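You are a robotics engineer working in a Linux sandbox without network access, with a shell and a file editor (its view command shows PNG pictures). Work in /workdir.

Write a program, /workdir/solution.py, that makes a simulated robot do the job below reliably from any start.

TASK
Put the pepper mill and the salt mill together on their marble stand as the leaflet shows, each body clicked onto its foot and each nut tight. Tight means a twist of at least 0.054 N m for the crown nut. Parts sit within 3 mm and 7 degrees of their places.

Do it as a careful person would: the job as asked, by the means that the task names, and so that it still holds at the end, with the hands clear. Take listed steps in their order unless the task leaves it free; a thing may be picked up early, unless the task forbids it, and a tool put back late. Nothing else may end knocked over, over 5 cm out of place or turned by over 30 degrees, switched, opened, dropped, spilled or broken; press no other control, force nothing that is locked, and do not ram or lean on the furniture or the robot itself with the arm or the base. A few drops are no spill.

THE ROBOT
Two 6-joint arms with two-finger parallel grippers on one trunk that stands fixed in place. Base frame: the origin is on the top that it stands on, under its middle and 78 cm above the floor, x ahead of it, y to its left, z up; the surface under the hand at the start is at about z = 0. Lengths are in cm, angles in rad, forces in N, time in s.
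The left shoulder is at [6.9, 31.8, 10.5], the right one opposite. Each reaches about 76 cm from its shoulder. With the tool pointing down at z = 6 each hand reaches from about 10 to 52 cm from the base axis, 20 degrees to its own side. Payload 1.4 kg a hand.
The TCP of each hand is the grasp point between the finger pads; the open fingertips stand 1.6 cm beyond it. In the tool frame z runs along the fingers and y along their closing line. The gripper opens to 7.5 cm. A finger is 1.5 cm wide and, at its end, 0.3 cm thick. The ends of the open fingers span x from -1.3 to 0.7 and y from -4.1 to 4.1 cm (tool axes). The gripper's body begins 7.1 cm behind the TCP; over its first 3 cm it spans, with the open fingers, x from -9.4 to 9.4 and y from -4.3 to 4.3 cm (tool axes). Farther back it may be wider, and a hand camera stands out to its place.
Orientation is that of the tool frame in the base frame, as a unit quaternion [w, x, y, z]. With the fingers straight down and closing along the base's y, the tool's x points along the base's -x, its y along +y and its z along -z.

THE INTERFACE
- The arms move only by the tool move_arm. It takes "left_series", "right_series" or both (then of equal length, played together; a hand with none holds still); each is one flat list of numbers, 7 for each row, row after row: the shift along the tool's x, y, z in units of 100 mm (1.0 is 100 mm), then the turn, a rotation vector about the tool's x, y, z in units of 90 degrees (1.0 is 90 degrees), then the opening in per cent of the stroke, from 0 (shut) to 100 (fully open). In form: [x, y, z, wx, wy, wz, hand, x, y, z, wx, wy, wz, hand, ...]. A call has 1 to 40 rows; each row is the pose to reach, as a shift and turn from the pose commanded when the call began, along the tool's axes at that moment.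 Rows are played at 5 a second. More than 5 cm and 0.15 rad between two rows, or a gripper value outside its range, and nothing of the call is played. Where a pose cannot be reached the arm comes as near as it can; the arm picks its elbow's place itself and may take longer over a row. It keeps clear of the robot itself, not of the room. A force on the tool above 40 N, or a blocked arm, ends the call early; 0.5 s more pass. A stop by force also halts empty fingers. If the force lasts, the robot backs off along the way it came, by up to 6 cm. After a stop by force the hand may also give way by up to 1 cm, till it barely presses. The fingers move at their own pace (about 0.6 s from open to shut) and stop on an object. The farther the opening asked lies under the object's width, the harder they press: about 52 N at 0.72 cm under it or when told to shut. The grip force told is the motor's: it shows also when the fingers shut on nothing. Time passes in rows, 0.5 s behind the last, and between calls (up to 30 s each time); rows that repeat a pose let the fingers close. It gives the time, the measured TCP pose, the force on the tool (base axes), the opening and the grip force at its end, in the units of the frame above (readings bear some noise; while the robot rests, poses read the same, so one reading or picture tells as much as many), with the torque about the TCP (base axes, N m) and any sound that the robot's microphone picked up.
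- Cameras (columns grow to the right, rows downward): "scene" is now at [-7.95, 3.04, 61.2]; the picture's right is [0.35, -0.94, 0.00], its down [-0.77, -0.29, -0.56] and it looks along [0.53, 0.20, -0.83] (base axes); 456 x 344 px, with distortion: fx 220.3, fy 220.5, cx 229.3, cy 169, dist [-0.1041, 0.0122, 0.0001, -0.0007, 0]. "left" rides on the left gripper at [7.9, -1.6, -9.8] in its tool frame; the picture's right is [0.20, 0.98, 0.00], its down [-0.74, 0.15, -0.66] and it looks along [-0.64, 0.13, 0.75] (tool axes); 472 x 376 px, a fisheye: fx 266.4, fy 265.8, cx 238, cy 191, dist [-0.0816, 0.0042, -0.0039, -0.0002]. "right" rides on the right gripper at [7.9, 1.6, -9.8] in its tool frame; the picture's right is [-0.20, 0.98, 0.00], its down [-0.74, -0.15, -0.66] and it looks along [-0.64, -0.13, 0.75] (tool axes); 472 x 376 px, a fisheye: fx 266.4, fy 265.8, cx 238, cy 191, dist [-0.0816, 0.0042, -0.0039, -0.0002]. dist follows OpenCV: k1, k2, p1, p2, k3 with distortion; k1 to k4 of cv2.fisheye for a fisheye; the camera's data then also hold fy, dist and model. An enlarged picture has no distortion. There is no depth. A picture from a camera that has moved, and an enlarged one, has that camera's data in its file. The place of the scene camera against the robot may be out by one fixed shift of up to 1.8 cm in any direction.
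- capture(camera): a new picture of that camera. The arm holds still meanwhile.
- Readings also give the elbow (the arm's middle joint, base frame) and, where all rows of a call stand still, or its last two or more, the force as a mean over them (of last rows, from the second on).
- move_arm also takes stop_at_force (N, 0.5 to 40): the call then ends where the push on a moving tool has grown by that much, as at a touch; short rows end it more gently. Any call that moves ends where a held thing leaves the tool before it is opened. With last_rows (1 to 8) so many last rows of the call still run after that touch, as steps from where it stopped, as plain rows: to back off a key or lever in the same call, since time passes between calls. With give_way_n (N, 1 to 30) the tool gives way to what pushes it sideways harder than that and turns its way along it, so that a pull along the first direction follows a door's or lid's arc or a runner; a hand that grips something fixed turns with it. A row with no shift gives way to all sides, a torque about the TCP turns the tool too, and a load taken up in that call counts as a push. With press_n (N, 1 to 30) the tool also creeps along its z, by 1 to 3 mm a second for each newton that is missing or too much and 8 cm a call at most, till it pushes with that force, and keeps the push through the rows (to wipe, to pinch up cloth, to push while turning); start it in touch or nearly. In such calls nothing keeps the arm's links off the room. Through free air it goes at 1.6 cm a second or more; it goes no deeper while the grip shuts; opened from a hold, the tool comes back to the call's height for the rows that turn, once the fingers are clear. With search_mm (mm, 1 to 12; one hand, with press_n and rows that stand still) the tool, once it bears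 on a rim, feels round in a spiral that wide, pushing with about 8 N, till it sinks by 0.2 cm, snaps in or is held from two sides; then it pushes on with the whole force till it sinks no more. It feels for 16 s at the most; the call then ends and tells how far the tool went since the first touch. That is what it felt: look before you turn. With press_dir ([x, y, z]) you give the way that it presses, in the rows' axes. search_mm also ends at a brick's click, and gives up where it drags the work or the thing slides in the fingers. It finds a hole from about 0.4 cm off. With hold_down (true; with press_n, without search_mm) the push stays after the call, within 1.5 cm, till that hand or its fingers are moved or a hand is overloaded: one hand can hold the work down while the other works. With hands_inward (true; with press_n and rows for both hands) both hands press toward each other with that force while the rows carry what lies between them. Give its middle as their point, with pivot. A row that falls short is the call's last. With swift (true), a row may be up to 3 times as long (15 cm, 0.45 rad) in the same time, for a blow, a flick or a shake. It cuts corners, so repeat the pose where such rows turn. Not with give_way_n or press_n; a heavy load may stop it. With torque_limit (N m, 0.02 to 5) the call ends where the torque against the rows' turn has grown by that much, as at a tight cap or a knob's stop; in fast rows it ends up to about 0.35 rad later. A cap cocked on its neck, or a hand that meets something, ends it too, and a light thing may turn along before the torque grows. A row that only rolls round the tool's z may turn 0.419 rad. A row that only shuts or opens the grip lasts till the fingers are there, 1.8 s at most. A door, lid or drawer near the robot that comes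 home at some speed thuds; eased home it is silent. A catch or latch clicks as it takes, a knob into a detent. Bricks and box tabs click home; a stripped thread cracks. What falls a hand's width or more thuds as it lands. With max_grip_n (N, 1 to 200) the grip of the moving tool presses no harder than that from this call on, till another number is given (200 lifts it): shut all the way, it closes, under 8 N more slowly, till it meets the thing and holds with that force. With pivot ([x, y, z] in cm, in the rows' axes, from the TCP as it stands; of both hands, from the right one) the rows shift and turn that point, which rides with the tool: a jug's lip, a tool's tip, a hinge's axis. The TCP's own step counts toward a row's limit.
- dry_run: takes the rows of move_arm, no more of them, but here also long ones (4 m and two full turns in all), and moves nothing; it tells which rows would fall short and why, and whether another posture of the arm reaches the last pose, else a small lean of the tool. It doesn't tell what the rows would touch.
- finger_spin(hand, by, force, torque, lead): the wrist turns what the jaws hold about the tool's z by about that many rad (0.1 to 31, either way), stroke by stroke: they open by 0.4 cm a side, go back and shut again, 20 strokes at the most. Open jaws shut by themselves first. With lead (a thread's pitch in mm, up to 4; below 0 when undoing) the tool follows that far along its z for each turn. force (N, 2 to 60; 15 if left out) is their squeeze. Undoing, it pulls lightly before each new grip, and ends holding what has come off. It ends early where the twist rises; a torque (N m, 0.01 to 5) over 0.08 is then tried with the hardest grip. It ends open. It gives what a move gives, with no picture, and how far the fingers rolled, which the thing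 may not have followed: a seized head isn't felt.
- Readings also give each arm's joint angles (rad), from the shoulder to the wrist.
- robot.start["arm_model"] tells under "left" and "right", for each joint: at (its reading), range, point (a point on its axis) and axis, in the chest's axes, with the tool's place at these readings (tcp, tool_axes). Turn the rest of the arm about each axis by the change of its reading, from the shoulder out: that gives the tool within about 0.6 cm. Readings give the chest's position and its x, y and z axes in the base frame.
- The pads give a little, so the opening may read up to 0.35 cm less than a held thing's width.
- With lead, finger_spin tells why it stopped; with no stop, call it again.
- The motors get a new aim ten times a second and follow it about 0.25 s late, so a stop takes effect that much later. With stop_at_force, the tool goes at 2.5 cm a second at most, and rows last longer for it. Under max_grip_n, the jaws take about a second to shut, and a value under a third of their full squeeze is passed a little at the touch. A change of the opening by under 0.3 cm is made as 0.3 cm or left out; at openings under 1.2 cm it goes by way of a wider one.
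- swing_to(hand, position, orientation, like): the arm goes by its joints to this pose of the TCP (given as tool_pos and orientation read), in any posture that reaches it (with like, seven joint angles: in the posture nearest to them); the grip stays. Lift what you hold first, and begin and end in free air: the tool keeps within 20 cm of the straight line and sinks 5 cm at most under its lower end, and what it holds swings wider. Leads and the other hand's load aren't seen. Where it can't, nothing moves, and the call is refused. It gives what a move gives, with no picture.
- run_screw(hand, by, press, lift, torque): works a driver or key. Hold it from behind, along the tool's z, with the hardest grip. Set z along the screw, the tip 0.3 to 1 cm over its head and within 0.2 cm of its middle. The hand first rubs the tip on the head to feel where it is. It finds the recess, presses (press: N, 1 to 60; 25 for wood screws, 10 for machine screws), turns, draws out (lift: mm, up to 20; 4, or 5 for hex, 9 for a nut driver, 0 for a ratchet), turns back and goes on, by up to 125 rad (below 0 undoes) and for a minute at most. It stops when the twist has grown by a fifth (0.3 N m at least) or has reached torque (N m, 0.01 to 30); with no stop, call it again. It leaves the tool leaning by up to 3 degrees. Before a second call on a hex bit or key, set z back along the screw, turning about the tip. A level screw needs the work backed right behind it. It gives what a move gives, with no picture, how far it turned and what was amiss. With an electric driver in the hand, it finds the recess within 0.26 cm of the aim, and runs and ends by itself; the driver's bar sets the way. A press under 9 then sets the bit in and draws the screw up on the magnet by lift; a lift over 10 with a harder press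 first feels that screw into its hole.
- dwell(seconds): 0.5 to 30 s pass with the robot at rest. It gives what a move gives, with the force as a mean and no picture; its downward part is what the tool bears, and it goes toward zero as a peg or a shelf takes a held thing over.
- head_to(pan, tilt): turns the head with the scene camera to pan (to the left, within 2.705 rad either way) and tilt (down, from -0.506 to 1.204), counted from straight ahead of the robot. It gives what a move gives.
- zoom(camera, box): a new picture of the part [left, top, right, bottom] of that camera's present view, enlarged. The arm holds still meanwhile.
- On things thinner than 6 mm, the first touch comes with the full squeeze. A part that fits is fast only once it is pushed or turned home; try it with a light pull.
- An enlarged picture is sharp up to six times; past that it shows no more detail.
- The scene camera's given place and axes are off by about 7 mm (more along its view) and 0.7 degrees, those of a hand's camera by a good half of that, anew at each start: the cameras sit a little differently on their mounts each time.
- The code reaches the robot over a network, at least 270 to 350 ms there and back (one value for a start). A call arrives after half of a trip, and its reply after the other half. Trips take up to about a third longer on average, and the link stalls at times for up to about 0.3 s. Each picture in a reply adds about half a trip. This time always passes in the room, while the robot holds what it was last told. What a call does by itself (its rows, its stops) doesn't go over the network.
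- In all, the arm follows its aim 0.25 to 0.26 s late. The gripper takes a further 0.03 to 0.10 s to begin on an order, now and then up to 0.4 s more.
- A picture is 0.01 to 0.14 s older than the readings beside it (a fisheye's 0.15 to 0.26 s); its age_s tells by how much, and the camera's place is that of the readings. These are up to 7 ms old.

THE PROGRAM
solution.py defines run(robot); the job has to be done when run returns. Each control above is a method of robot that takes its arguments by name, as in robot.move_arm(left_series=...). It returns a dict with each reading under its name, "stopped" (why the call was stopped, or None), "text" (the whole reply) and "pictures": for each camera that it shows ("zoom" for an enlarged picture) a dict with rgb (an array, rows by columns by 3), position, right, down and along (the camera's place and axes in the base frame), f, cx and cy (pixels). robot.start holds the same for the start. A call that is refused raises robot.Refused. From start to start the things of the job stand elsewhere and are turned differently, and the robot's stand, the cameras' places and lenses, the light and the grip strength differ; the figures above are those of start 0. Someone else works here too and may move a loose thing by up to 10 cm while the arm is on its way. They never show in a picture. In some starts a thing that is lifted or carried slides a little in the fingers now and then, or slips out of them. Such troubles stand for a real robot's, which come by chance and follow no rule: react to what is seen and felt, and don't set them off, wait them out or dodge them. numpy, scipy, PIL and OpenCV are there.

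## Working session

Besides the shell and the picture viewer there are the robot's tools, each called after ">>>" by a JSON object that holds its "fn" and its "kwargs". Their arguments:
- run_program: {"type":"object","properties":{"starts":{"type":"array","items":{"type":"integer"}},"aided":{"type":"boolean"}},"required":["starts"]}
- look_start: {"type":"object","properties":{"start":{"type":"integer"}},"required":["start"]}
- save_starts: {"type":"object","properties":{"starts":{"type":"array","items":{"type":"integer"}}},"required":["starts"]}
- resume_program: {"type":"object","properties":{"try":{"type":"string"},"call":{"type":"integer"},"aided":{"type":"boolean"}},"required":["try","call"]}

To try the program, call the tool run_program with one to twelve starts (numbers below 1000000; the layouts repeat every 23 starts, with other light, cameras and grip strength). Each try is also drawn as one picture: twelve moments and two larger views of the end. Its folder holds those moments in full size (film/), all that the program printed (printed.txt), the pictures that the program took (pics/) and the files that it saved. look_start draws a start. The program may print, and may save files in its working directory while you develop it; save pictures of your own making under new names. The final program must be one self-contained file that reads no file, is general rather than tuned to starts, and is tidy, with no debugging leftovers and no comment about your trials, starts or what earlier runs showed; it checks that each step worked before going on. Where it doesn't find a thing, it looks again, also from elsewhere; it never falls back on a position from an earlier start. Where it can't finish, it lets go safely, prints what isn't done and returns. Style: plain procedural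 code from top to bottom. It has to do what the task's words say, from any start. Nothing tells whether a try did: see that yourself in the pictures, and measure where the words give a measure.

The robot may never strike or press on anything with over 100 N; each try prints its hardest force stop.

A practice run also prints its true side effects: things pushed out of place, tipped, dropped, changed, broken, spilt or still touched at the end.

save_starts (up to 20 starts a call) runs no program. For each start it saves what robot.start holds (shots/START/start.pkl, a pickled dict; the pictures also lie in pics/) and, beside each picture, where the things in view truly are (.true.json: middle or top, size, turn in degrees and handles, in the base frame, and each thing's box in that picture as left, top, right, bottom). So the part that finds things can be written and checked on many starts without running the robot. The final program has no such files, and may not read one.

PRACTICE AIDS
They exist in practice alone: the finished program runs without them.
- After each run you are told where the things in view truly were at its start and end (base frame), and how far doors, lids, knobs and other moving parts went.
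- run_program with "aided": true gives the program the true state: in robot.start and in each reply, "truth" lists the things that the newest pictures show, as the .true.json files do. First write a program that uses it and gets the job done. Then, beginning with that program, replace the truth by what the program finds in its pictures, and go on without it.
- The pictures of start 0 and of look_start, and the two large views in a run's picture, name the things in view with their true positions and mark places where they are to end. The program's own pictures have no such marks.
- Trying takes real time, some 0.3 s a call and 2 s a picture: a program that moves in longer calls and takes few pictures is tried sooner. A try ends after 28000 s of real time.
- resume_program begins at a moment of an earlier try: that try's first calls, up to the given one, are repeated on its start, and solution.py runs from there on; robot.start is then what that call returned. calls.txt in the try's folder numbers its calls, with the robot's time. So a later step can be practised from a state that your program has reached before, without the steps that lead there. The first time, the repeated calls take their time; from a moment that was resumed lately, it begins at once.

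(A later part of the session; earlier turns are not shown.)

```bash
cd /workdir && wc -l src/*.py dev/*.py && cat src/1_base.py
```

```text
   155 src/1_base.py
   190 src/2_arm.py
   336 src/3_sight.py
   134 src/4_survey.py
   164 src/5_parts.py
   104 src/6_moves.py
   122 src/7_pick.py
   328 src/8_fit.py
    20 dev/b1.py
     8 dev/b2.py
     9 dev/b3.py
    16 dev/b4.py
    21 dev/base.py
   111 dev/bundle.py
    50 dev/cal0.py
     9 dev/d1.py
     8 dev/d2.py
    34 dev/data.py
     7 dev/err0.py
    47 dev/ev.py
    30 dev/fing.py
    11 dev/grid.py
    74 dev/hooks.py
    40 dev/kfit.py
    39 dev/kin.py
    21 dev/lib.py
    15 dev/lint.py
    72 dev/mock.py
    15 dev/mont.py
    42 dev/prof.py
    18 dev/replay.py
    10 dev/see.py
    34 dev/t_a.py
    12 dev/t_all.py
    24 dev/t_b.py
    19 dev/t_c.py
    17 dev/t_cal.py
    23 dev/t_d.py
    24 dev/t_e.py
    39 dev/t_fric.py
    17 dev/t_sur.py
    14 dev/t_x.py
     7 dev/tm.py
    23 dev/v0.py
    97 dev/v1.py
  2610 total
"""Assemble the pepper mill and the salt mill on their marble stand with the left arm.

The arm is calibrated against the stand, every part is found by matching its outline in
the hand camera's pictures, and each one is steered onto its mill by sight.
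Lengths are in cm, angles in rad.
"""
from types import SimpleNamespace

import cv2
import numpy as np
from scipy.spatial import ConvexHull
from scipy.spatial.transform import Rotation

UP = np.array([0.0, 0.0, 1.0])
DEG = np.pi / 180

# Sections of the turned parts as (radius, height), anticlockwise.
PROFILE = {
    'foot': [(.65, 0), (2.49, 0), (2.49, 1.3), (1.99, 1.3), (1.99, 1.77), (1.88, 1.9), (1.75, 1.9),
             (1.68, 1.8), (1.68, .4), (.65, .4)],
    'shaft': [(0, 1.2), (1.11, 1.2), (1.13, 1.48), (.7, 2.71), (.3, 2.71), (.3, 12.72),
              (.28, 12.72), (.28, 13.89), (.18, 14), (0, 14)],
    'ring': [(1.2, 0), (1.5, 0), (1.6, .09), (1.6, 2.51), (1.5, 2.6), (1.3, 2.6), (1.2, 2.49)],
    'spring': [(.49, 0), (.56, 0), (.59, .07), (.59, 2.73), (.56, 2.8), (.49, 2.8), (.46, 2.73), (.46, .07)],
    'body': [(2.05, 0), (2.51, 0), (2.51, 1), (2.47, 1.14), (2.5, 1.6), (2.46, 2.52), (2.19, 4), (2.08, 5.22),
             (2.22, 6.28), (2.43, 7.43), (2.38, 7.9), (2.29, 8.2), (1.79, 8.2), (1.65, 1)],
    'head': [(.35, 0), (1.5, 0), (1.57, .48), (2.06, .59), (2.44, 1.08), (2.54, 1.67), (2.42, 2.27),
             (2.05, 2.83), (1.31, 3.22), (.35, 3.3)],
    'nut': [(0, 0), (.83, 0), (.83, 1.02), (.74, 1.33), (.39, 1.53), (0, 1.6)],
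    'cone': [(0, 1.2), (1.11, 1.2), (1.13, 1.48), (.7, 2.71), (0, 2.71)],
    'holder': [(.6, 0), (1.5, 0), (1.5, 1.15), (1.42, 1.25), (.6, 1.25)],
    'rim': [(2.66, 0), (2.88, 0), (2.88, .4), (2.66, .4)],
}
PROFILE = {kind: np.array(points, float) for kind, points in PROFILE.items()}

# The stand's frame lies in the middle of its top, with the labels at -x and pepper at +y.
STAND_HALF = (4.59, 9.0)
STAND_THICK = 2.0
SEAT_Y = {'pepper': 4.8, 'salt': -4.8}
LABEL_X, LABEL_HALF = -3.77, (0.64, 2.66)
BLOCK_THICK = 3.6

# Sections of a finger in the tool frame: z, x from, x to, inner face, outer face.
FINGER = np.array([(1.6, .68, -.03, 0, .3), (.6, .78, -.81, -.05, .39), (-.6, .81, -1.84, -.02, .57),
                   (-2, .9, -3.14, .07, .92), (-4, 1.05, -4.9, .18, 1.64), (-6, 1.11, -7.65, .2, 2.45)])
FULL_OPENING = 7.5
TIP = np.array([0.33, 0, 1.6])

MILLS = ('pepper', 'salt')
WOODEN = ('body', 'foot', 'head')

S = SimpleNamespace()


class Trouble(Exception):
    """A step could not be done."""


# ---------------------------------------------------------------- geometry

def unit(v):
    return v / (np.linalg.norm(v, axis=-1, keepdims=True) + 1e-12)


def rot(vector):
    return cv2.Rodrigues(np.asarray(vector, float))[0]


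def rotvec(R):
    return Rotation.from_matrix(R).as_rotvec()


def squared_up(R):
    U, _, V = np.linalg.svd(R)
    return U @ V


def swing(a, b):
    """The smallest rotation that takes direction a to direction b."""
    axis = np.cross(a, b)
    return rot(unit(axis) * np.arctan2(np.linalg.norm(axis), a @ b))


def tool_axes(heading, tilt):
    """Fingers down, their tips leaning by tilt toward heading; the camera is behind them."""
    return rot(UP * heading) @ rot([0, -tilt, 0]) @ np.diag([-1.0, 1.0, -1.0])


def thing(kind, pos, R=None, **more):
    return SimpleNamespace(kind=kind, pos=np.array(pos, float), R=np.eye(3) if R is None else R, **more)


def copy(item, **changes):
    return SimpleNamespace(**{**vars(item), **changes})


def name(part):
    return f'the {part.mill} {part.kind}'


def height(kind):
    return PROFILE[kind][:, 1].max()


def radius(kind):
    return PROFILE[kind][:, 0].max()


def on_axis(part, h):
    return part.pos + h * part.R[:, 2]


def lean(part):
    return np.arccos(np.clip(part.R[2, 2], -1, 1))


def flat_distance(a, b):
    return np.linalg.norm((np.asarray(a) - b)[..., :2], axis=-1)


def seat(mill):
    return S.stand.pos + SEAT_Y[mill] * S.stand.R[:, 1]


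def board_z():
    return S.stand.pos[2] - STAND_THICK


def finger_corners(width, side, grown=0.0):
    """Corners of one finger's sections in the tool frame."""
    return np.array([[(x, side * (width / 2 + y), z + grown)
                      for x, y in ((x0 + grown, y0 - grown), (x0 + grown, y1 + grown),
                                   (x1 - grown, y1 + grown), (x1 - grown, y0 - grown))]
                     for z, x0, x1, y0, y1 in FINGER])


def box(xs, ys, zs):
    return np.array([(x, y, z) for x in xs for y in ys for z in zs], float)


def hand_pieces(width):
    """Corners of the hand's convex pieces in the tool frame: fingers, palm, wrist, camera stalk, camera."""
    pieces = []
    for side in (1, -1):
        corners = finger_corners(width, side, 0.04)
        pieces += [corners[:3].reshape(-1, 3), corners[2:].reshape(-1, 3)]
    stalk = np.vstack([box([-1.5], (-1.9, -.6), (-13, -14.2)), box([8], (-2.1, -.9), (-10.3, -11.5))])
    return pieces + [box((-9.5, 1.1), (-4.6, 4.6), (-6.3, -10.5)), box((-7.5, -1.3), (-3.1, 3.1), (-10.5, -19)),
                     stalk, box((7.2, 10.2), (-3, 0), (-8.6, -12.2))]


def half_spaces(corners):
    return np.unique(ConvexHull(corners).equations.round(4), axis=0)
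```

```bash
cd /workdir && cat src/2_arm.py
```

```text
# ---------------------------------------------------------------- the arm

JOINTS = [0, 1, 3, 4, 5, 6]
# A joint stays put until its aim is this far away; the elbow also droops a little.
FRICTION = np.array([.0075, .015, .0195, .017, .014, .017])
DROOP = np.array([0, 0, .003, 0, 0, 0])
STIFFNESS = np.array([80, 80, 80, 10, 10, 10])
# Spread of the arm's unknown errors: joint zeros, sag per N m, tool shift and turn, base tilt.
ERROR_SPREAD = np.array([.04] * 6 + [.004, .008, .012, .012] + [.1] * 3 + [.008] * 3 + [.004] * 2)
LINK_WEIGHT = np.array([14.4, 9.6, 4.6, 3.9, 6.9])


def learn_arm(start):
    model = start['arm_model']['left']
    chest_axes = np.array(start['chest axes'], float).T
    chest = np.array(start['chest position'], float)
    S.arm = SimpleNamespace(
        points=np.array(model['point'])[JOINTS] @ chest_axes.T + chest,
        axes=unit(np.array(model['axis'])[JOINTS] @ chest_axes.T),
        at=np.array(model['at'])[JOINTS], limits=np.array(model['range'])[JOINTS],
        tcp=chest_axes @ model['tcp'] + chest, R=squared_up(chest_axes @ np.array(model['tool_axes']).T))
    S.errors = np.zeros(len(ERROR_SPREAD))
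    S.drift = np.zeros(3)
    S.opening = FULL_OPENING
    take_reading(start)
    S.aim = S.q.copy()


def chain(q):
    """Tool place, tool axes, joint points and joint axes of an arm without errors."""
    R, shift, points, axes = np.eye(3), np.zeros(3), [], []
    for point, axis, turn in zip(S.arm.points, S.arm.axes, q - S.arm.at):
        points.append(R @ point + shift)
        axes.append(R @ axis)
        R = R @ rot(axis * turn)
        shift = points[-1] - R @ point
    return R @ S.arm.tcp + shift, R @ S.arm.R, np.array(points), np.array(axes)


def jacobian(q, point=None):
    P, _, points, axes = chain(q)
    return np.vstack([np.cross(axes, (P if point is None else point) - points).T, axes.T])


def tool_pose(q=None, errors=None):
    """Where the tool truly is at these joint readings. The drift is the error last seen near by."""
    q = S.q if q is None else q
    errors = S.errors if errors is None else errors
    _, R, points, axes = chain(q)
    middles = np.vstack([(points[1:4] + points[2:5]) / 2, points[5], points[5] + 4 * R[:, 2]])
    bent = q + errors[:6]
    for j in range(1, 5):
        arm = LINK_WEIGHT[j - 1:] @ (middles[j - 1:] - points[j]) / 100
        bent[j] += errors[5 + j] * (axes[j, 1] * arm[0] - axes[j, 0] * arm[1])
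    P, R = chain(bent)[:2]
    level, base = rot([errors[16], errors[17], 0]), S.arm.points[0]
    return level @ (P + R @ errors[10:13] - base) + base + S.drift, level @ R @ rot(errors[13:16])


def joints_for(P, R, near, pose_of=tool_pose):
    """Joint readings that put the tool at this pose, or None if there are none near by."""
    q = near.copy()
    for _ in range(25):
        p, r = pose_of(q)[:2]
        miss = np.r_[P - p, rotvec(R @ r.T)]
        if np.abs(miss * [1, 1, 1, 10, 10, 10]).max() < 0.003:
            return q
        step = np.linalg.lstsq(jacobian(q), miss, rcond=1e-5)[0]
        q = q + step * min(1, 0.5 / np.abs(step).max())
    return None


def joint_room(q):
    return -1.0 if q is None else min((q - S.arm.limits[:, 0]).min(), (S.arm.limits[:, 1] - q).min())


def posture_for(P, R):
    """Joint readings for a pose, from the ordinary elbow-up posture."""
    out = P - 15 * R[:, 2] - S.arm.points[0]
    return joints_for(P, R, np.array([np.arctan2(out[1], out[0]) * S.arm.axes[0, 2], -0.1, 1.8, 1.0, 1.57, 0]))


def take_reading(reply):
    """Keep a reply; the finer position reading sharpens the rounded joint angles."""
    q = np.array(reply['left_joint angles'])[JOINTS]
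    J = jacobian(q)[:3]
    miss = np.array(reply['left_tool_pos']) - chain(q)[0]
    S.q = q + J.T @ np.linalg.solve(J @ J.T + 100 * np.eye(3), miss)
    S.width, S.squeeze = reply['left_gripper_width'], reply['left_grip_force']


def reset_aim():
    """Tell the arm to stay where it is, so that its aim is known again."""
    P, R = chain(S.q)[:2]
    x, y, z, w = Rotation.from_matrix(R).as_quat()
    S.aim = S.q.copy()
    take_reading(S.robot.swing_to(hand='left', position=P.tolist(), orientation=[w, x, y, z]))


def play(aims, openings=None, **options):
    """Send joint aims as rows. Returns what the robot told meanwhile."""
    steps, told = [], ''
    for last, aim, opening in zip([S.aim] + aims, aims, openings or [S.opening] * len(aims)):
        motion = jacobian(aim) @ (aim - last)
        count = int(max(np.linalg.norm(motion[:3]) / 4.7, np.linalg.norm(motion[3:]) / 0.142)) + 1
        steps += [(between, opening) for between in np.linspace(last, aim, count + 1)[1:]]
    for first in range(0, len(steps), 40):
        P0, R0 = chain(S.aim)[:2]
        rows = []
        for aim, opening in steps[first:first + 40]:
            P, R = chain(aim)[:2]
            rows += [*(R0.T @ (P - P0) / 10), *(rotvec(R0.T @ R) / (90 * DEG)),
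                     np.clip(100 * opening / FULL_OPENING, 0, 100)]
        reply = S.robot.move_arm(left_series=[float(v) for v in rows], **options)
        S.aim, S.opening = aim.copy(), opening
        take_reading(reply)
        told += reply['text']
        if reply['stopped']:
            reset_aim()
            raise Trouble(f"the arm was stopped: {reply['stopped']}")
        if S.held and not gripped(S.held):
            raise Trouble(f'{name(S.held)} has slipped out of the fingers')
    return told


def aims_along(postures):
    """Aims that lead each joint by its friction, so that it follows these postures."""
    lead = np.clip((S.aim - S.q + DROOP) / FRICTION, -1, 1)
    aims, last = [], S.q
    for q in postures:
        lead = np.clip(lead + (q - last) / 0.001, -1, 1)
        aims.append(np.clip(q + lead * FRICTION - DROOP, S.arm.limits[:, 0] + 1e-3, S.arm.limits[:, 1] - 1e-3))
        last = q
    return aims


def eased(shift, turn, step, turn_step=0.115):
    """Shares of a way, one for each row, that start and end gently."""
    count = int(np.ceil(1.5 * max(np.linalg.norm(shift) / step, np.linalg.norm(turn) / turn_step))) + 1
    u = np.arange(1, count + 1) / count
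    return u * u * (3 - 2 * u)


def postures_along(q, poses, step, about=np.zeros(3), turn_step=0.115):
    """Postures from q through the poses, such that the point `about` (tool frame) moves in straight lines."""
    (P0, R0), postures = tool_pose(q), []
    for P1, R1 in poses:
        a, b, turn = P0 + R0 @ about, P1 + R1 @ about, rotvec(R1 @ R0.T)
        for u in eased(P1 - P0, turn, step, turn_step):
            R = rot(turn * u) @ R0
            q = joints_for(a + u * (b - a) - R @ about, R, q)
            if joint_room(q) < -0.03:
                raise Trouble('a pose is out of reach')
            postures.append(q)
        P0, R0 = P1, R1
    return postures


def postures_between(a, b):
    """Postures on the way that the joints take most simply, which curves round the arm's base."""
    motion = jacobian((a + b) / 2) @ (b - a)
    return [a + u * (b - a) for u in eased(motion[:3], motion[3:], 3.5, 0.14)]


def reachable_posture(P, R):
    q = posture_for(P, R)
    if joint_room(q) < -0.03:
        raise Trouble('a pose is out of reach')
    return q


def move(*poses, step=3.0):
    play(aims_along(postures_along(S.q, poses, step)))


def glide(P, R):
    """Go from one pose high over the table to another."""
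    play(aims_along(postures_between(S.q, reachable_posture(P, R))))


def set_jaws(opening, **options):
    """Open or shut the jaws with the joints resting in the middle of their friction."""
    rest = S.q - DROOP
    play([rest] * 3, [S.opening, opening, opening], **options)
    for _ in range(3):
        if abs(S.width - opening) < 0.3 or (S.width > opening and S.squeeze > 2):
            break
        play([rest] * 2)
```

```bash
cd /workdir && cat src/3_sight.py
```

```text
# ---------------------------------------------------------------- pictures

def camera_of(picture):
    image = np.sqrt(picture['rgb'].astype(np.float32) / 255 + 0.02)
    return SimpleNamespace(
        pos=np.array(picture['position'], float),
        R=squared_up(np.c_[picture['right'], picture['down'], picture['along']]),
        focal=np.array([picture['f'], picture.get('fy', picture['f'])]),
        centre=np.array([picture['cx'], picture['cy']]), size=np.array(image.shape[1::-1]),
        model=picture.get('model'), dist=picture.get('dist'),
        rgb=picture['rgb'], image=cv2.GaussianBlur(image, (0, 0), 0.7), fields={}, blinds=[])


def project(cam, X):
    v = (X - cam.pos) @ cam.R
    xy = v[..., :2] / np.maximum(v[..., 2:], 1e-3)
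    if cam.model:
        r = np.linalg.norm(xy, axis=-1, keepdims=True) + 1e-9
        bent = np.arctan(r) if cam.model == 'fisheye' else r
        xy = xy * bent / r * (1 + cam.dist[0] * bent ** 2 + cam.dist[1] * bent ** 4)
    return xy * cam.focal + cam.centre


def in_frame(cam, pixels, border=3):
    return ((pixels > border) & (pixels < cam.size - 1 - border)).all(-1)


def ray_axes(cam, point):
    """The camera's axes, turned to look straight at a point."""
    return swing(cam.R[:, 2], unit(point - cam.pos)) @ cam.R


def hand_camera_pose(q=None, errors=None):
    P, R = tool_pose(q, errors)
    return P + R @ S.mount.pos, R @ S.mount.R


def blinds_for(camera):
    """Half-spaces, in a camera's frame, of the convex pieces of the arm that hide things from it."""
    lens, (P, R) = S.lens[camera], tool_pose()
    pieces = [piece @ R.T + P for piece in hand_pieces(S.width)]
    if camera == 'left':
        pieces = pieces[:5]
    else:
        joints, cube = chain(S.q)[2][1:], box(*[(-3.2, 3.2)] * 3)
        pieces += [np.vstack([a + cube, b + cube]) for a, b in zip(joints, joints[1:])]
    return [half_spaces((piece - lens.pos) @ lens.R) for piece in pieces]


def look(points, margin, camera='left'):
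    """An enlarged picture that shows these points with a margin (cm) round them."""
    lens = S.lens[camera]
    if camera == 'left':
        lens.pos, lens.R = hand_camera_pose()
    points = np.atleast_2d(points)
    pixels = project(lens, points)
    border = margin * lens.focal[0] / np.linalg.norm(points - lens.pos, axis=1)[:, None]
    low, high = (pixels - border).min(0), (pixels + border).max(0)
    shape = lens.size if camera == 'scene' else np.full(2, lens.size[1])
    half = shape / 2 * np.clip(((high - low) / shape).max(), 1 / 6.5, 0.99)
    middle = np.clip((low + high) / 2, half, lens.size - half)
    reply = S.robot.zoom(camera=camera, box=[int(v) for v in np.r_[middle - half, middle + half]])
    cam = camera_of(reply['pictures']['zoom'])
    cam.pos, cam.R, cam.blinds = lens.pos.copy(), lens.R.copy(), blinds_for(camera)
    return cam


def sample(image, pixels):
    pixels = pixels.astype(np.float32)
    return cv2.remap(image, pixels[..., 0], pixels[..., 1], cv2.INTER_LINEAR, borderMode=cv2.BORDER_REPLICATE)


# ---------------------------------------------------------------- outlines

def line(a, b, step):
    """Points along a straight edge, each with its direction and how far it may be smoothed."""
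    a, b = np.array(a, float), np.array(b, float)
    count = int(np.ceil(np.linalg.norm(b - a) / step))
    u = (np.arange(count)[:, None] + 0.5) / count
    return np.c_[a + u * (b - a), np.tile(unit(b - a), (count, 1)), np.full(count, 0.26)]


def arc(r, z, angle):
    """Edge points on a level circle round the axis."""
    c, s = np.cos(angle), np.sin(angle)
    return np.c_[r * c, r * s, z + 0 * c, -s, c, 0 * c, 0 * c]


def turned_outline(profile, eye, step):
    """Silhouette and sharp rims of a turned part, in its own frame."""
    far, bearing = np.hypot(eye[0], eye[1]), np.arctan2(eye[1], eye[0])
    sides = np.roll(profile, -1, 0) - profile
    normals = unit(np.c_[sides[:, 1], -sides[:, 0]])
    edges = []
    for i, (r, z) in enumerate(profile):
        count = int(2 * np.pi * r / step)
        angle = (np.arange(count) + 0.5) * 2 * np.pi / max(count, 1)
        before, after = (n[0] * (far * np.cos(angle) - r) + n[1] * (eye[2] - z) > 0 for n in normals[[i - 1, i]])
        sharp = normals[i - 1] @ normals[i] < 0.6
        edges.append(arc(r, z, angle[(before ^ after) | (before & after & sharp)] + bearing))
        if normals[i, 0] > 0.01:
            grazing = (r - normals[i, 1] * (eye[2] - z) / normals[i, 0]) / far
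            if abs(grazing) < 1:
                r1, z1 = profile[i] + sides[i]
                for a in bearing + np.arccos(grazing) * np.array([1, -1]):
                    c, s = np.cos(a), np.sin(a)
                    edges.append(line((r * c, r * s, z), (r1 * c, r1 * s, z1), step))
    return np.vstack(edges)


def spring_outline(eye, step, coils, held):
    """A spring's edges. With coils, also their run over its near side and, marked -1, their absence below it.

    The upper end of a held spring is left out, for it is easily mistaken for a coil.
    """
    edges = turned_outline(PROFILE['spring'], eye, 0.08 if coils else step)
    if not coils:
        return edges[edges[:, 2] < (2.5 if held else 3)]
    angle = np.arctan2(eye[1], eye[0]) + np.linspace(-1.15, 1.15, 7)
    runs = [arc(radius('spring'), z, angle) for z in np.linspace(0.05, height('spring') - 0.05, 24)]
    gaps = [arc(radius('spring'), z, angle) - np.eye(7)[6] for z in np.linspace(-0.1, -0.3, 6)]
    return np.vstack([edges] + runs + gaps)


def stand_outline(eye, step):
    (hx, hy), (lx, ly), edges = STAND_HALF, LABEL_HALF, []
    for side, y in zip((1, -1), SEAT_Y.values()):
        z = -STAND_THICK * (side * eye[0] > hx)
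        edges.append(line((side * hx, -hy, z), (side * hx, hy, z), step))
        z = -STAND_THICK * (side * eye[1] > hy)
        edges.append(line((-hx, side * hy, z), (hx, side * hy, z), step))
        for k in (1, -1):
            edges.append(line((LABEL_X + k * lx, y - ly + .5, 0), (LABEL_X + k * lx, y + ly - .5, 0), step))
            edges.append(line((LABEL_X - .2, y + k * ly, 0), (LABEL_X + .2, y + k * ly, 0), step))
        angle = np.arange(0, 2 * np.pi, step / radius('rim'))
        near = np.cos(angle) * eye[0] + np.sin(angle) * (eye[1] - y) > 0
        for r, raised in ((PROFILE['rim'][0, 0], near), (radius('rim'), ~near)):
            edges.append(arc(r, height('rim') * raised, angle) + y * np.eye(7)[1])
    return np.vstack(edges)


def fingers_outline(width, eye, step):
    edges = []
    for side in (1, -1):
        corners = finger_corners(width, side)
        for level, (a, b) in enumerate(zip(corners[:-2], corners[1:-1])):
            normals = np.cross(np.roll(a, -1, 0) - a, b - a)
            normals *= np.sign(((a - a.mean(0)) * normals).sum(1))[:, None]
            facing = ((eye - a) * normals).sum(1) > 0
            edges += [line(a[k], b[k], step) for k in range(4) if facing[k] != facing[k - 1]]
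            edges += [line(a[k], a[(k + 1) % 4], step / 2) for k in range(4) if facing[k] and level == 0]
    return np.vstack(edges)


def hidden_by_turned(part, X, eye):
    """Which points a turned part hides from the eye."""
    start, way = (X - part.pos) @ part.R, unit(eye - X) @ part.R
    a = PROFILE[part.kind] - [0.015, 0]
    side = np.roll(a, -1, 0) - a
    rise = np.where(np.abs(side[:, 1]) < 1e-3, 1e-3, side[:, 1])
    slope = side[:, 0] / rise
    r0, dr = a[:, 0] + slope * (start[:, 2:] - a[:, 1]), slope * way[:, 2:]
    A = (way[:, :2] ** 2).sum(1, keepdims=True) - dr ** 2
    B = (way[:, :2] * start[:, :2]).sum(1, keepdims=True) - r0 * dr
    disc = B ** 2 - A * ((start[:, :2] ** 2).sum(1, keepdims=True) - r0 ** 2)
    hidden = np.zeros(len(X), bool)
    for sign in (1, -1):
        t = (-B + sign * np.sqrt(np.maximum(disc, 0))) / (A + 1e-12)
        u = (start[:, 2:] + t * way[:, 2:] - a[:, 1]) / rise
        hidden |= ((disc > 0) & (t > 0.08) & (u >= 0) & (u <= 1)).any(1)
    return hidden


def hidden_by_hand(cam, X):
    V, hidden = (X - cam.pos) @ cam.R, np.zeros(len(X), bool)
    for planes in cam.blinds:
        away = V @ planes[:, :3].T
        t = -planes[:, 3] / (away + 1e-12)
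        hidden |= np.where(away < 0, t, 0).max(1).clip(0) < np.where(away >= 0, t, 1).min(1).clip(None, 1)
    return hidden


def outline(cam, item, others=(), spacing=4.0, clipped=True, coils=False):
    """Rows of (point, direction, smoothing length) for the edges of a thing that the camera sees."""
    eye = (cam.pos - item.pos) @ item.R
    step = spacing * np.linalg.norm(eye) / cam.focal[0]
    if item.kind == 'stand':
        edges = stand_outline(eye, step)
    elif item.kind == 'fingers':
        edges = fingers_outline(item.width, eye, step)
    elif item.kind == 'spring':
        edges = spring_outline(eye, step, coils, getattr(item, 'held', False))
    else:
        edges = turned_outline(PROFILE[item.kind], eye, step)
    edges = np.c_[edges[:, :3] @ item.R.T + item.pos, edges[:, 3:6] @ item.R.T, edges[:, 6]]
    if clipped:
        edges = edges[in_frame(cam, project(cam, edges[:, :3]))]
        if item.kind != 'fingers':
            edges = edges[~hidden_by_hand(cam, edges[:, :3])]
    sight = unit(on_axis(item, 1) - cam.pos)
    for other in [item] + [o for o in others if o is not item]:
        if other.kind in PROFILE and (item.kind == 'stand' or np.linalg.norm(
                np.cross(on_axis(other, height(other.kind) / 2) - cam.pos, sight)) < 5 + height(other.kind) + (
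                height(item.kind) if item.kind in PROFILE else 0)):
            edges = edges[~hidden_by_turned(other, edges[:, :3], cam.pos)]
    return edges


def in_picture(cam, edges):
    """Pixels of edge points and the unit normals of the edges there."""
    pixels = project(cam, edges[:, :3])
    along = unit(project(cam, edges[:, :3] + 0.01 * edges[:, 3:6]) - pixels)
    return pixels, np.c_[-along[:, 1], along[:, 0]]


# ---------------------------------------------------------------- matching

def edge_field(cam, blur):
    """Direction of the edges at this scale as a doubled angle, fading out where they are faint."""
    blur = 1.4 ** np.round(np.log(max(blur, 1.0)) / np.log(1.4))
    if blur not in cam.fields:
        soft = cv2.GaussianBlur(cam.image, (0, 0), blur) * (blur * 2.5 / 8)
        gx, gy = cv2.Sobel(soft, -1, 1, 0), cv2.Sobel(soft, -1, 0, 1)
        xx, xy, yy = (gx * gx).sum(2), (gx * gy).sum(2), (gy * gy).sum(2)
        cam.fields[blur] = (np.dstack([xx - yy, 2 * xy]) / (xx + yy + 0.05 ** 2)[..., None]).astype(np.float32)
    return cam.fields[blur]


def match(cam, edges, shifts, grain):
    """How well the edges agree with the picture for each shift; grain is the shifts' spacing."""
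    if len(edges) < 8:
        return np.zeros(len(shifts))
    edges = edges[np.linspace(0, len(edges) - 1, min(len(edges), 160)).astype(int)]
    nx, ny = in_picture(cam, edges)[1].T
    field = edge_field(cam, 0.4 * grain * cam.focal[0] / np.linalg.norm(edges[:, :3].mean(0) - cam.pos))
    pixels = project(cam, edges[None, :, :3] + shifts[:, None])
    found = sample(field, pixels)
    agree = np.maximum(found[..., 0] * (nx * nx - ny * ny) + found[..., 1] * 2 * nx * ny, 0) ** 2
    return (agree * in_frame(cam, pixels) * np.where(edges[:, 6] < 0, -1, 1)).mean(1)


def grid(reach, grain, depth=0.0, layer=1.0):
    """Points of a level grid, or of several such layers."""
    u, w = (np.arange(-round(span / step), round(span / step) + 1) * step
            for span, step in ((reach, grain), (depth, layer)))
    return np.stack(np.meshgrid(u, u, w), -1).reshape(-1, 3)


def best_shift(cams, items, others, reach, axes, depth=0.0):
    """The shift at which the items' outlines match best, and how well they do.

    It is sought within `reach` along the first two axes and within `depth` along the third.
    """
    others = items + [o for o in others if not any(o is item for item in items)]
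    outlines = [np.vstack([outline(cam, item, others, 2.5, coils=True) for item in items]) for cam in cams]
    weights = np.array([min(len(edges), 60) for edges in outlines]) + 1e-6
    shift, grain, layer = np.zeros(3), max(reach / 12, 0.05), max(depth / 6, 0.1)
    for steps in (grid(reach, grain, depth, layer), grid(1.4 * grain, grain / 3, min(depth, 2 * layer), layer / 3)):
        shifts = shift + steps
        scores = weights @ [match(cam, edges, shifts @ axes.T, grain) for cam, edges in zip(cams, outlines)]
        scores *= 1 - 0.1 * ((shifts / [reach, reach, depth + 1e-6]) ** 2).sum(1)
        shift, grain = shifts[scores.argmax()], grain / 3
    return axes @ shift, scores.max() / weights.sum()


def snap(cams, item, others, reach, axes=np.eye(3), depth=0.0):
    shift, score = best_shift(cams, [item], others, reach, axes, depth)
    item.pos = item.pos + shift
    return score


def nearest_edges(cam, edges, width):
    """For each edge point: the offset along its normal to a strong edge near by, and its strength."""
    pixels, normals = in_picture(cam, edges)
    span = np.maximum(3, edges[:, 6] * cam.focal[0] / np.linalg.norm(edges[:, :3] - cam.pos, axis=1))
    along = normals[:, ::-1] * [1, -1] * span[:, None]
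    steps = np.arange(-width - 1, width + 1.01, 0.5)
    across = pixels[:, None] + steps[:, None] * normals[:, None]
    strip = sum(sample(cam.image, across + k * along[:, None]) for k in np.arange(-3, 4) / 7) / 7
    slope = np.linalg.norm(strip[:, 2:] - strip[:, :-2], axis=2)
    left, middle, right = slope[:, :-2], slope[:, 1:-1], slope[:, 2:]
    merit = ((middle > left) & (middle >= right)) * np.minimum(middle, 0.1) * np.exp(-1.4 * (steps[2:-2] / width) ** 2)
    best = np.arange(len(edges)), merit.argmax(1)
    curve = np.minimum(left[best] - 2 * middle[best] + right[best], -1e-6)
    offset = steps[2:-2][best[1]] + np.clip(0.25 * (left[best] - right[best]) / curve, -0.5, 0.5)
    return normals, offset, np.clip(middle[best] / 0.03, 0, 1) * (merit[best] > 0)


def slack(movers, about, shift=0.0, turn=0.0, axes=np.eye(3)):
    """How far things or cameras may be, together, from their supposed pose: along and about the axes."""
    basis = np.zeros((6, 6))
    basis[:3, :3], basis[3:, 3:] = axes * shift, axes * turn
    return movers, np.array(about), basis


def refine(cams, items, slacks, others=(), widths=(0.25, 0.15, 0.1, 0.05, 0.03)):
    """Move what has slack until the outlines of the items lie on picture edges, sought within the widths.

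    Each item gets `support`, the share of its outline that is confirmed. Returns the first slack's covariance.
    """
    others = list(items) + [o for o in others if not any(o is item for item in items)]
    spent = np.zeros(6 * len(slacks))
    for reach in widths:
        found = [np.zeros((0, len(spent) + 4))]
        for cam in cams:
            width = np.clip(reach * cam.focal[0] / np.linalg.norm(items[0].pos - cam.pos), 2.5, 14)
            for number, item in enumerate(items):
                edges = outline(cam, item, others, 4.0 if cam is cams[0] else 2.0)
                if not len(edges):
                    continue
                normals, offset, strength = nearest_edges(cam, edges, width)
                X = edges[:, :3]
                pull = np.stack([((project(cam, X + 1e-3 * e) - project(cam, X)) * normals).sum(1) / 1e-3
                                 for e in np.eye(3)], 1)
                found.append(np.column_stack(
                    [sum((mover is item) - (mover is cam) for mover in movers)
                     * np.c_[pull, np.cross(X - about, pull)] @ basis for movers, about, basis in slacks]
                    + [offset, strength, np.tile([max(0.8, 0.35 * width), number], (len(X), 1))]))
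        found, change = np.vstack(found), np.zeros(len(spent))
        J, (offset, strength, scale, owner) = found[:, :-4], found[:, -4:].T
        for _ in range(8):
            weight = strength / (1 + ((offset - J @ change) / scale) ** 2) ** 2 / (3 * scale) ** 2
            information = J.T @ (J * weight[:, None]) + np.eye(len(spent))
            change = np.linalg.solve(information, J.T @ (weight * offset) - spent)
        spent += change
        for (movers, about, basis), amounts in zip(slacks, change.reshape(-1, 6)):
            shift, turn = (basis @ amounts)[:3], rot((basis @ amounts)[3:])
            for mover in movers:
                mover.pos, mover.R = about + turn @ (mover.pos - about) + shift, turn @ mover.R
    confirmed = strength * (np.abs(offset - J @ change) < 1.8 * scale)
    for number, item in enumerate(items):
        item.support = confirmed[owner == number].sum() / max((owner == number).sum(), 20)
    basis = slacks[0][2]
    return basis @ np.linalg.inv(information)[:6, :6] @ basis.T
```

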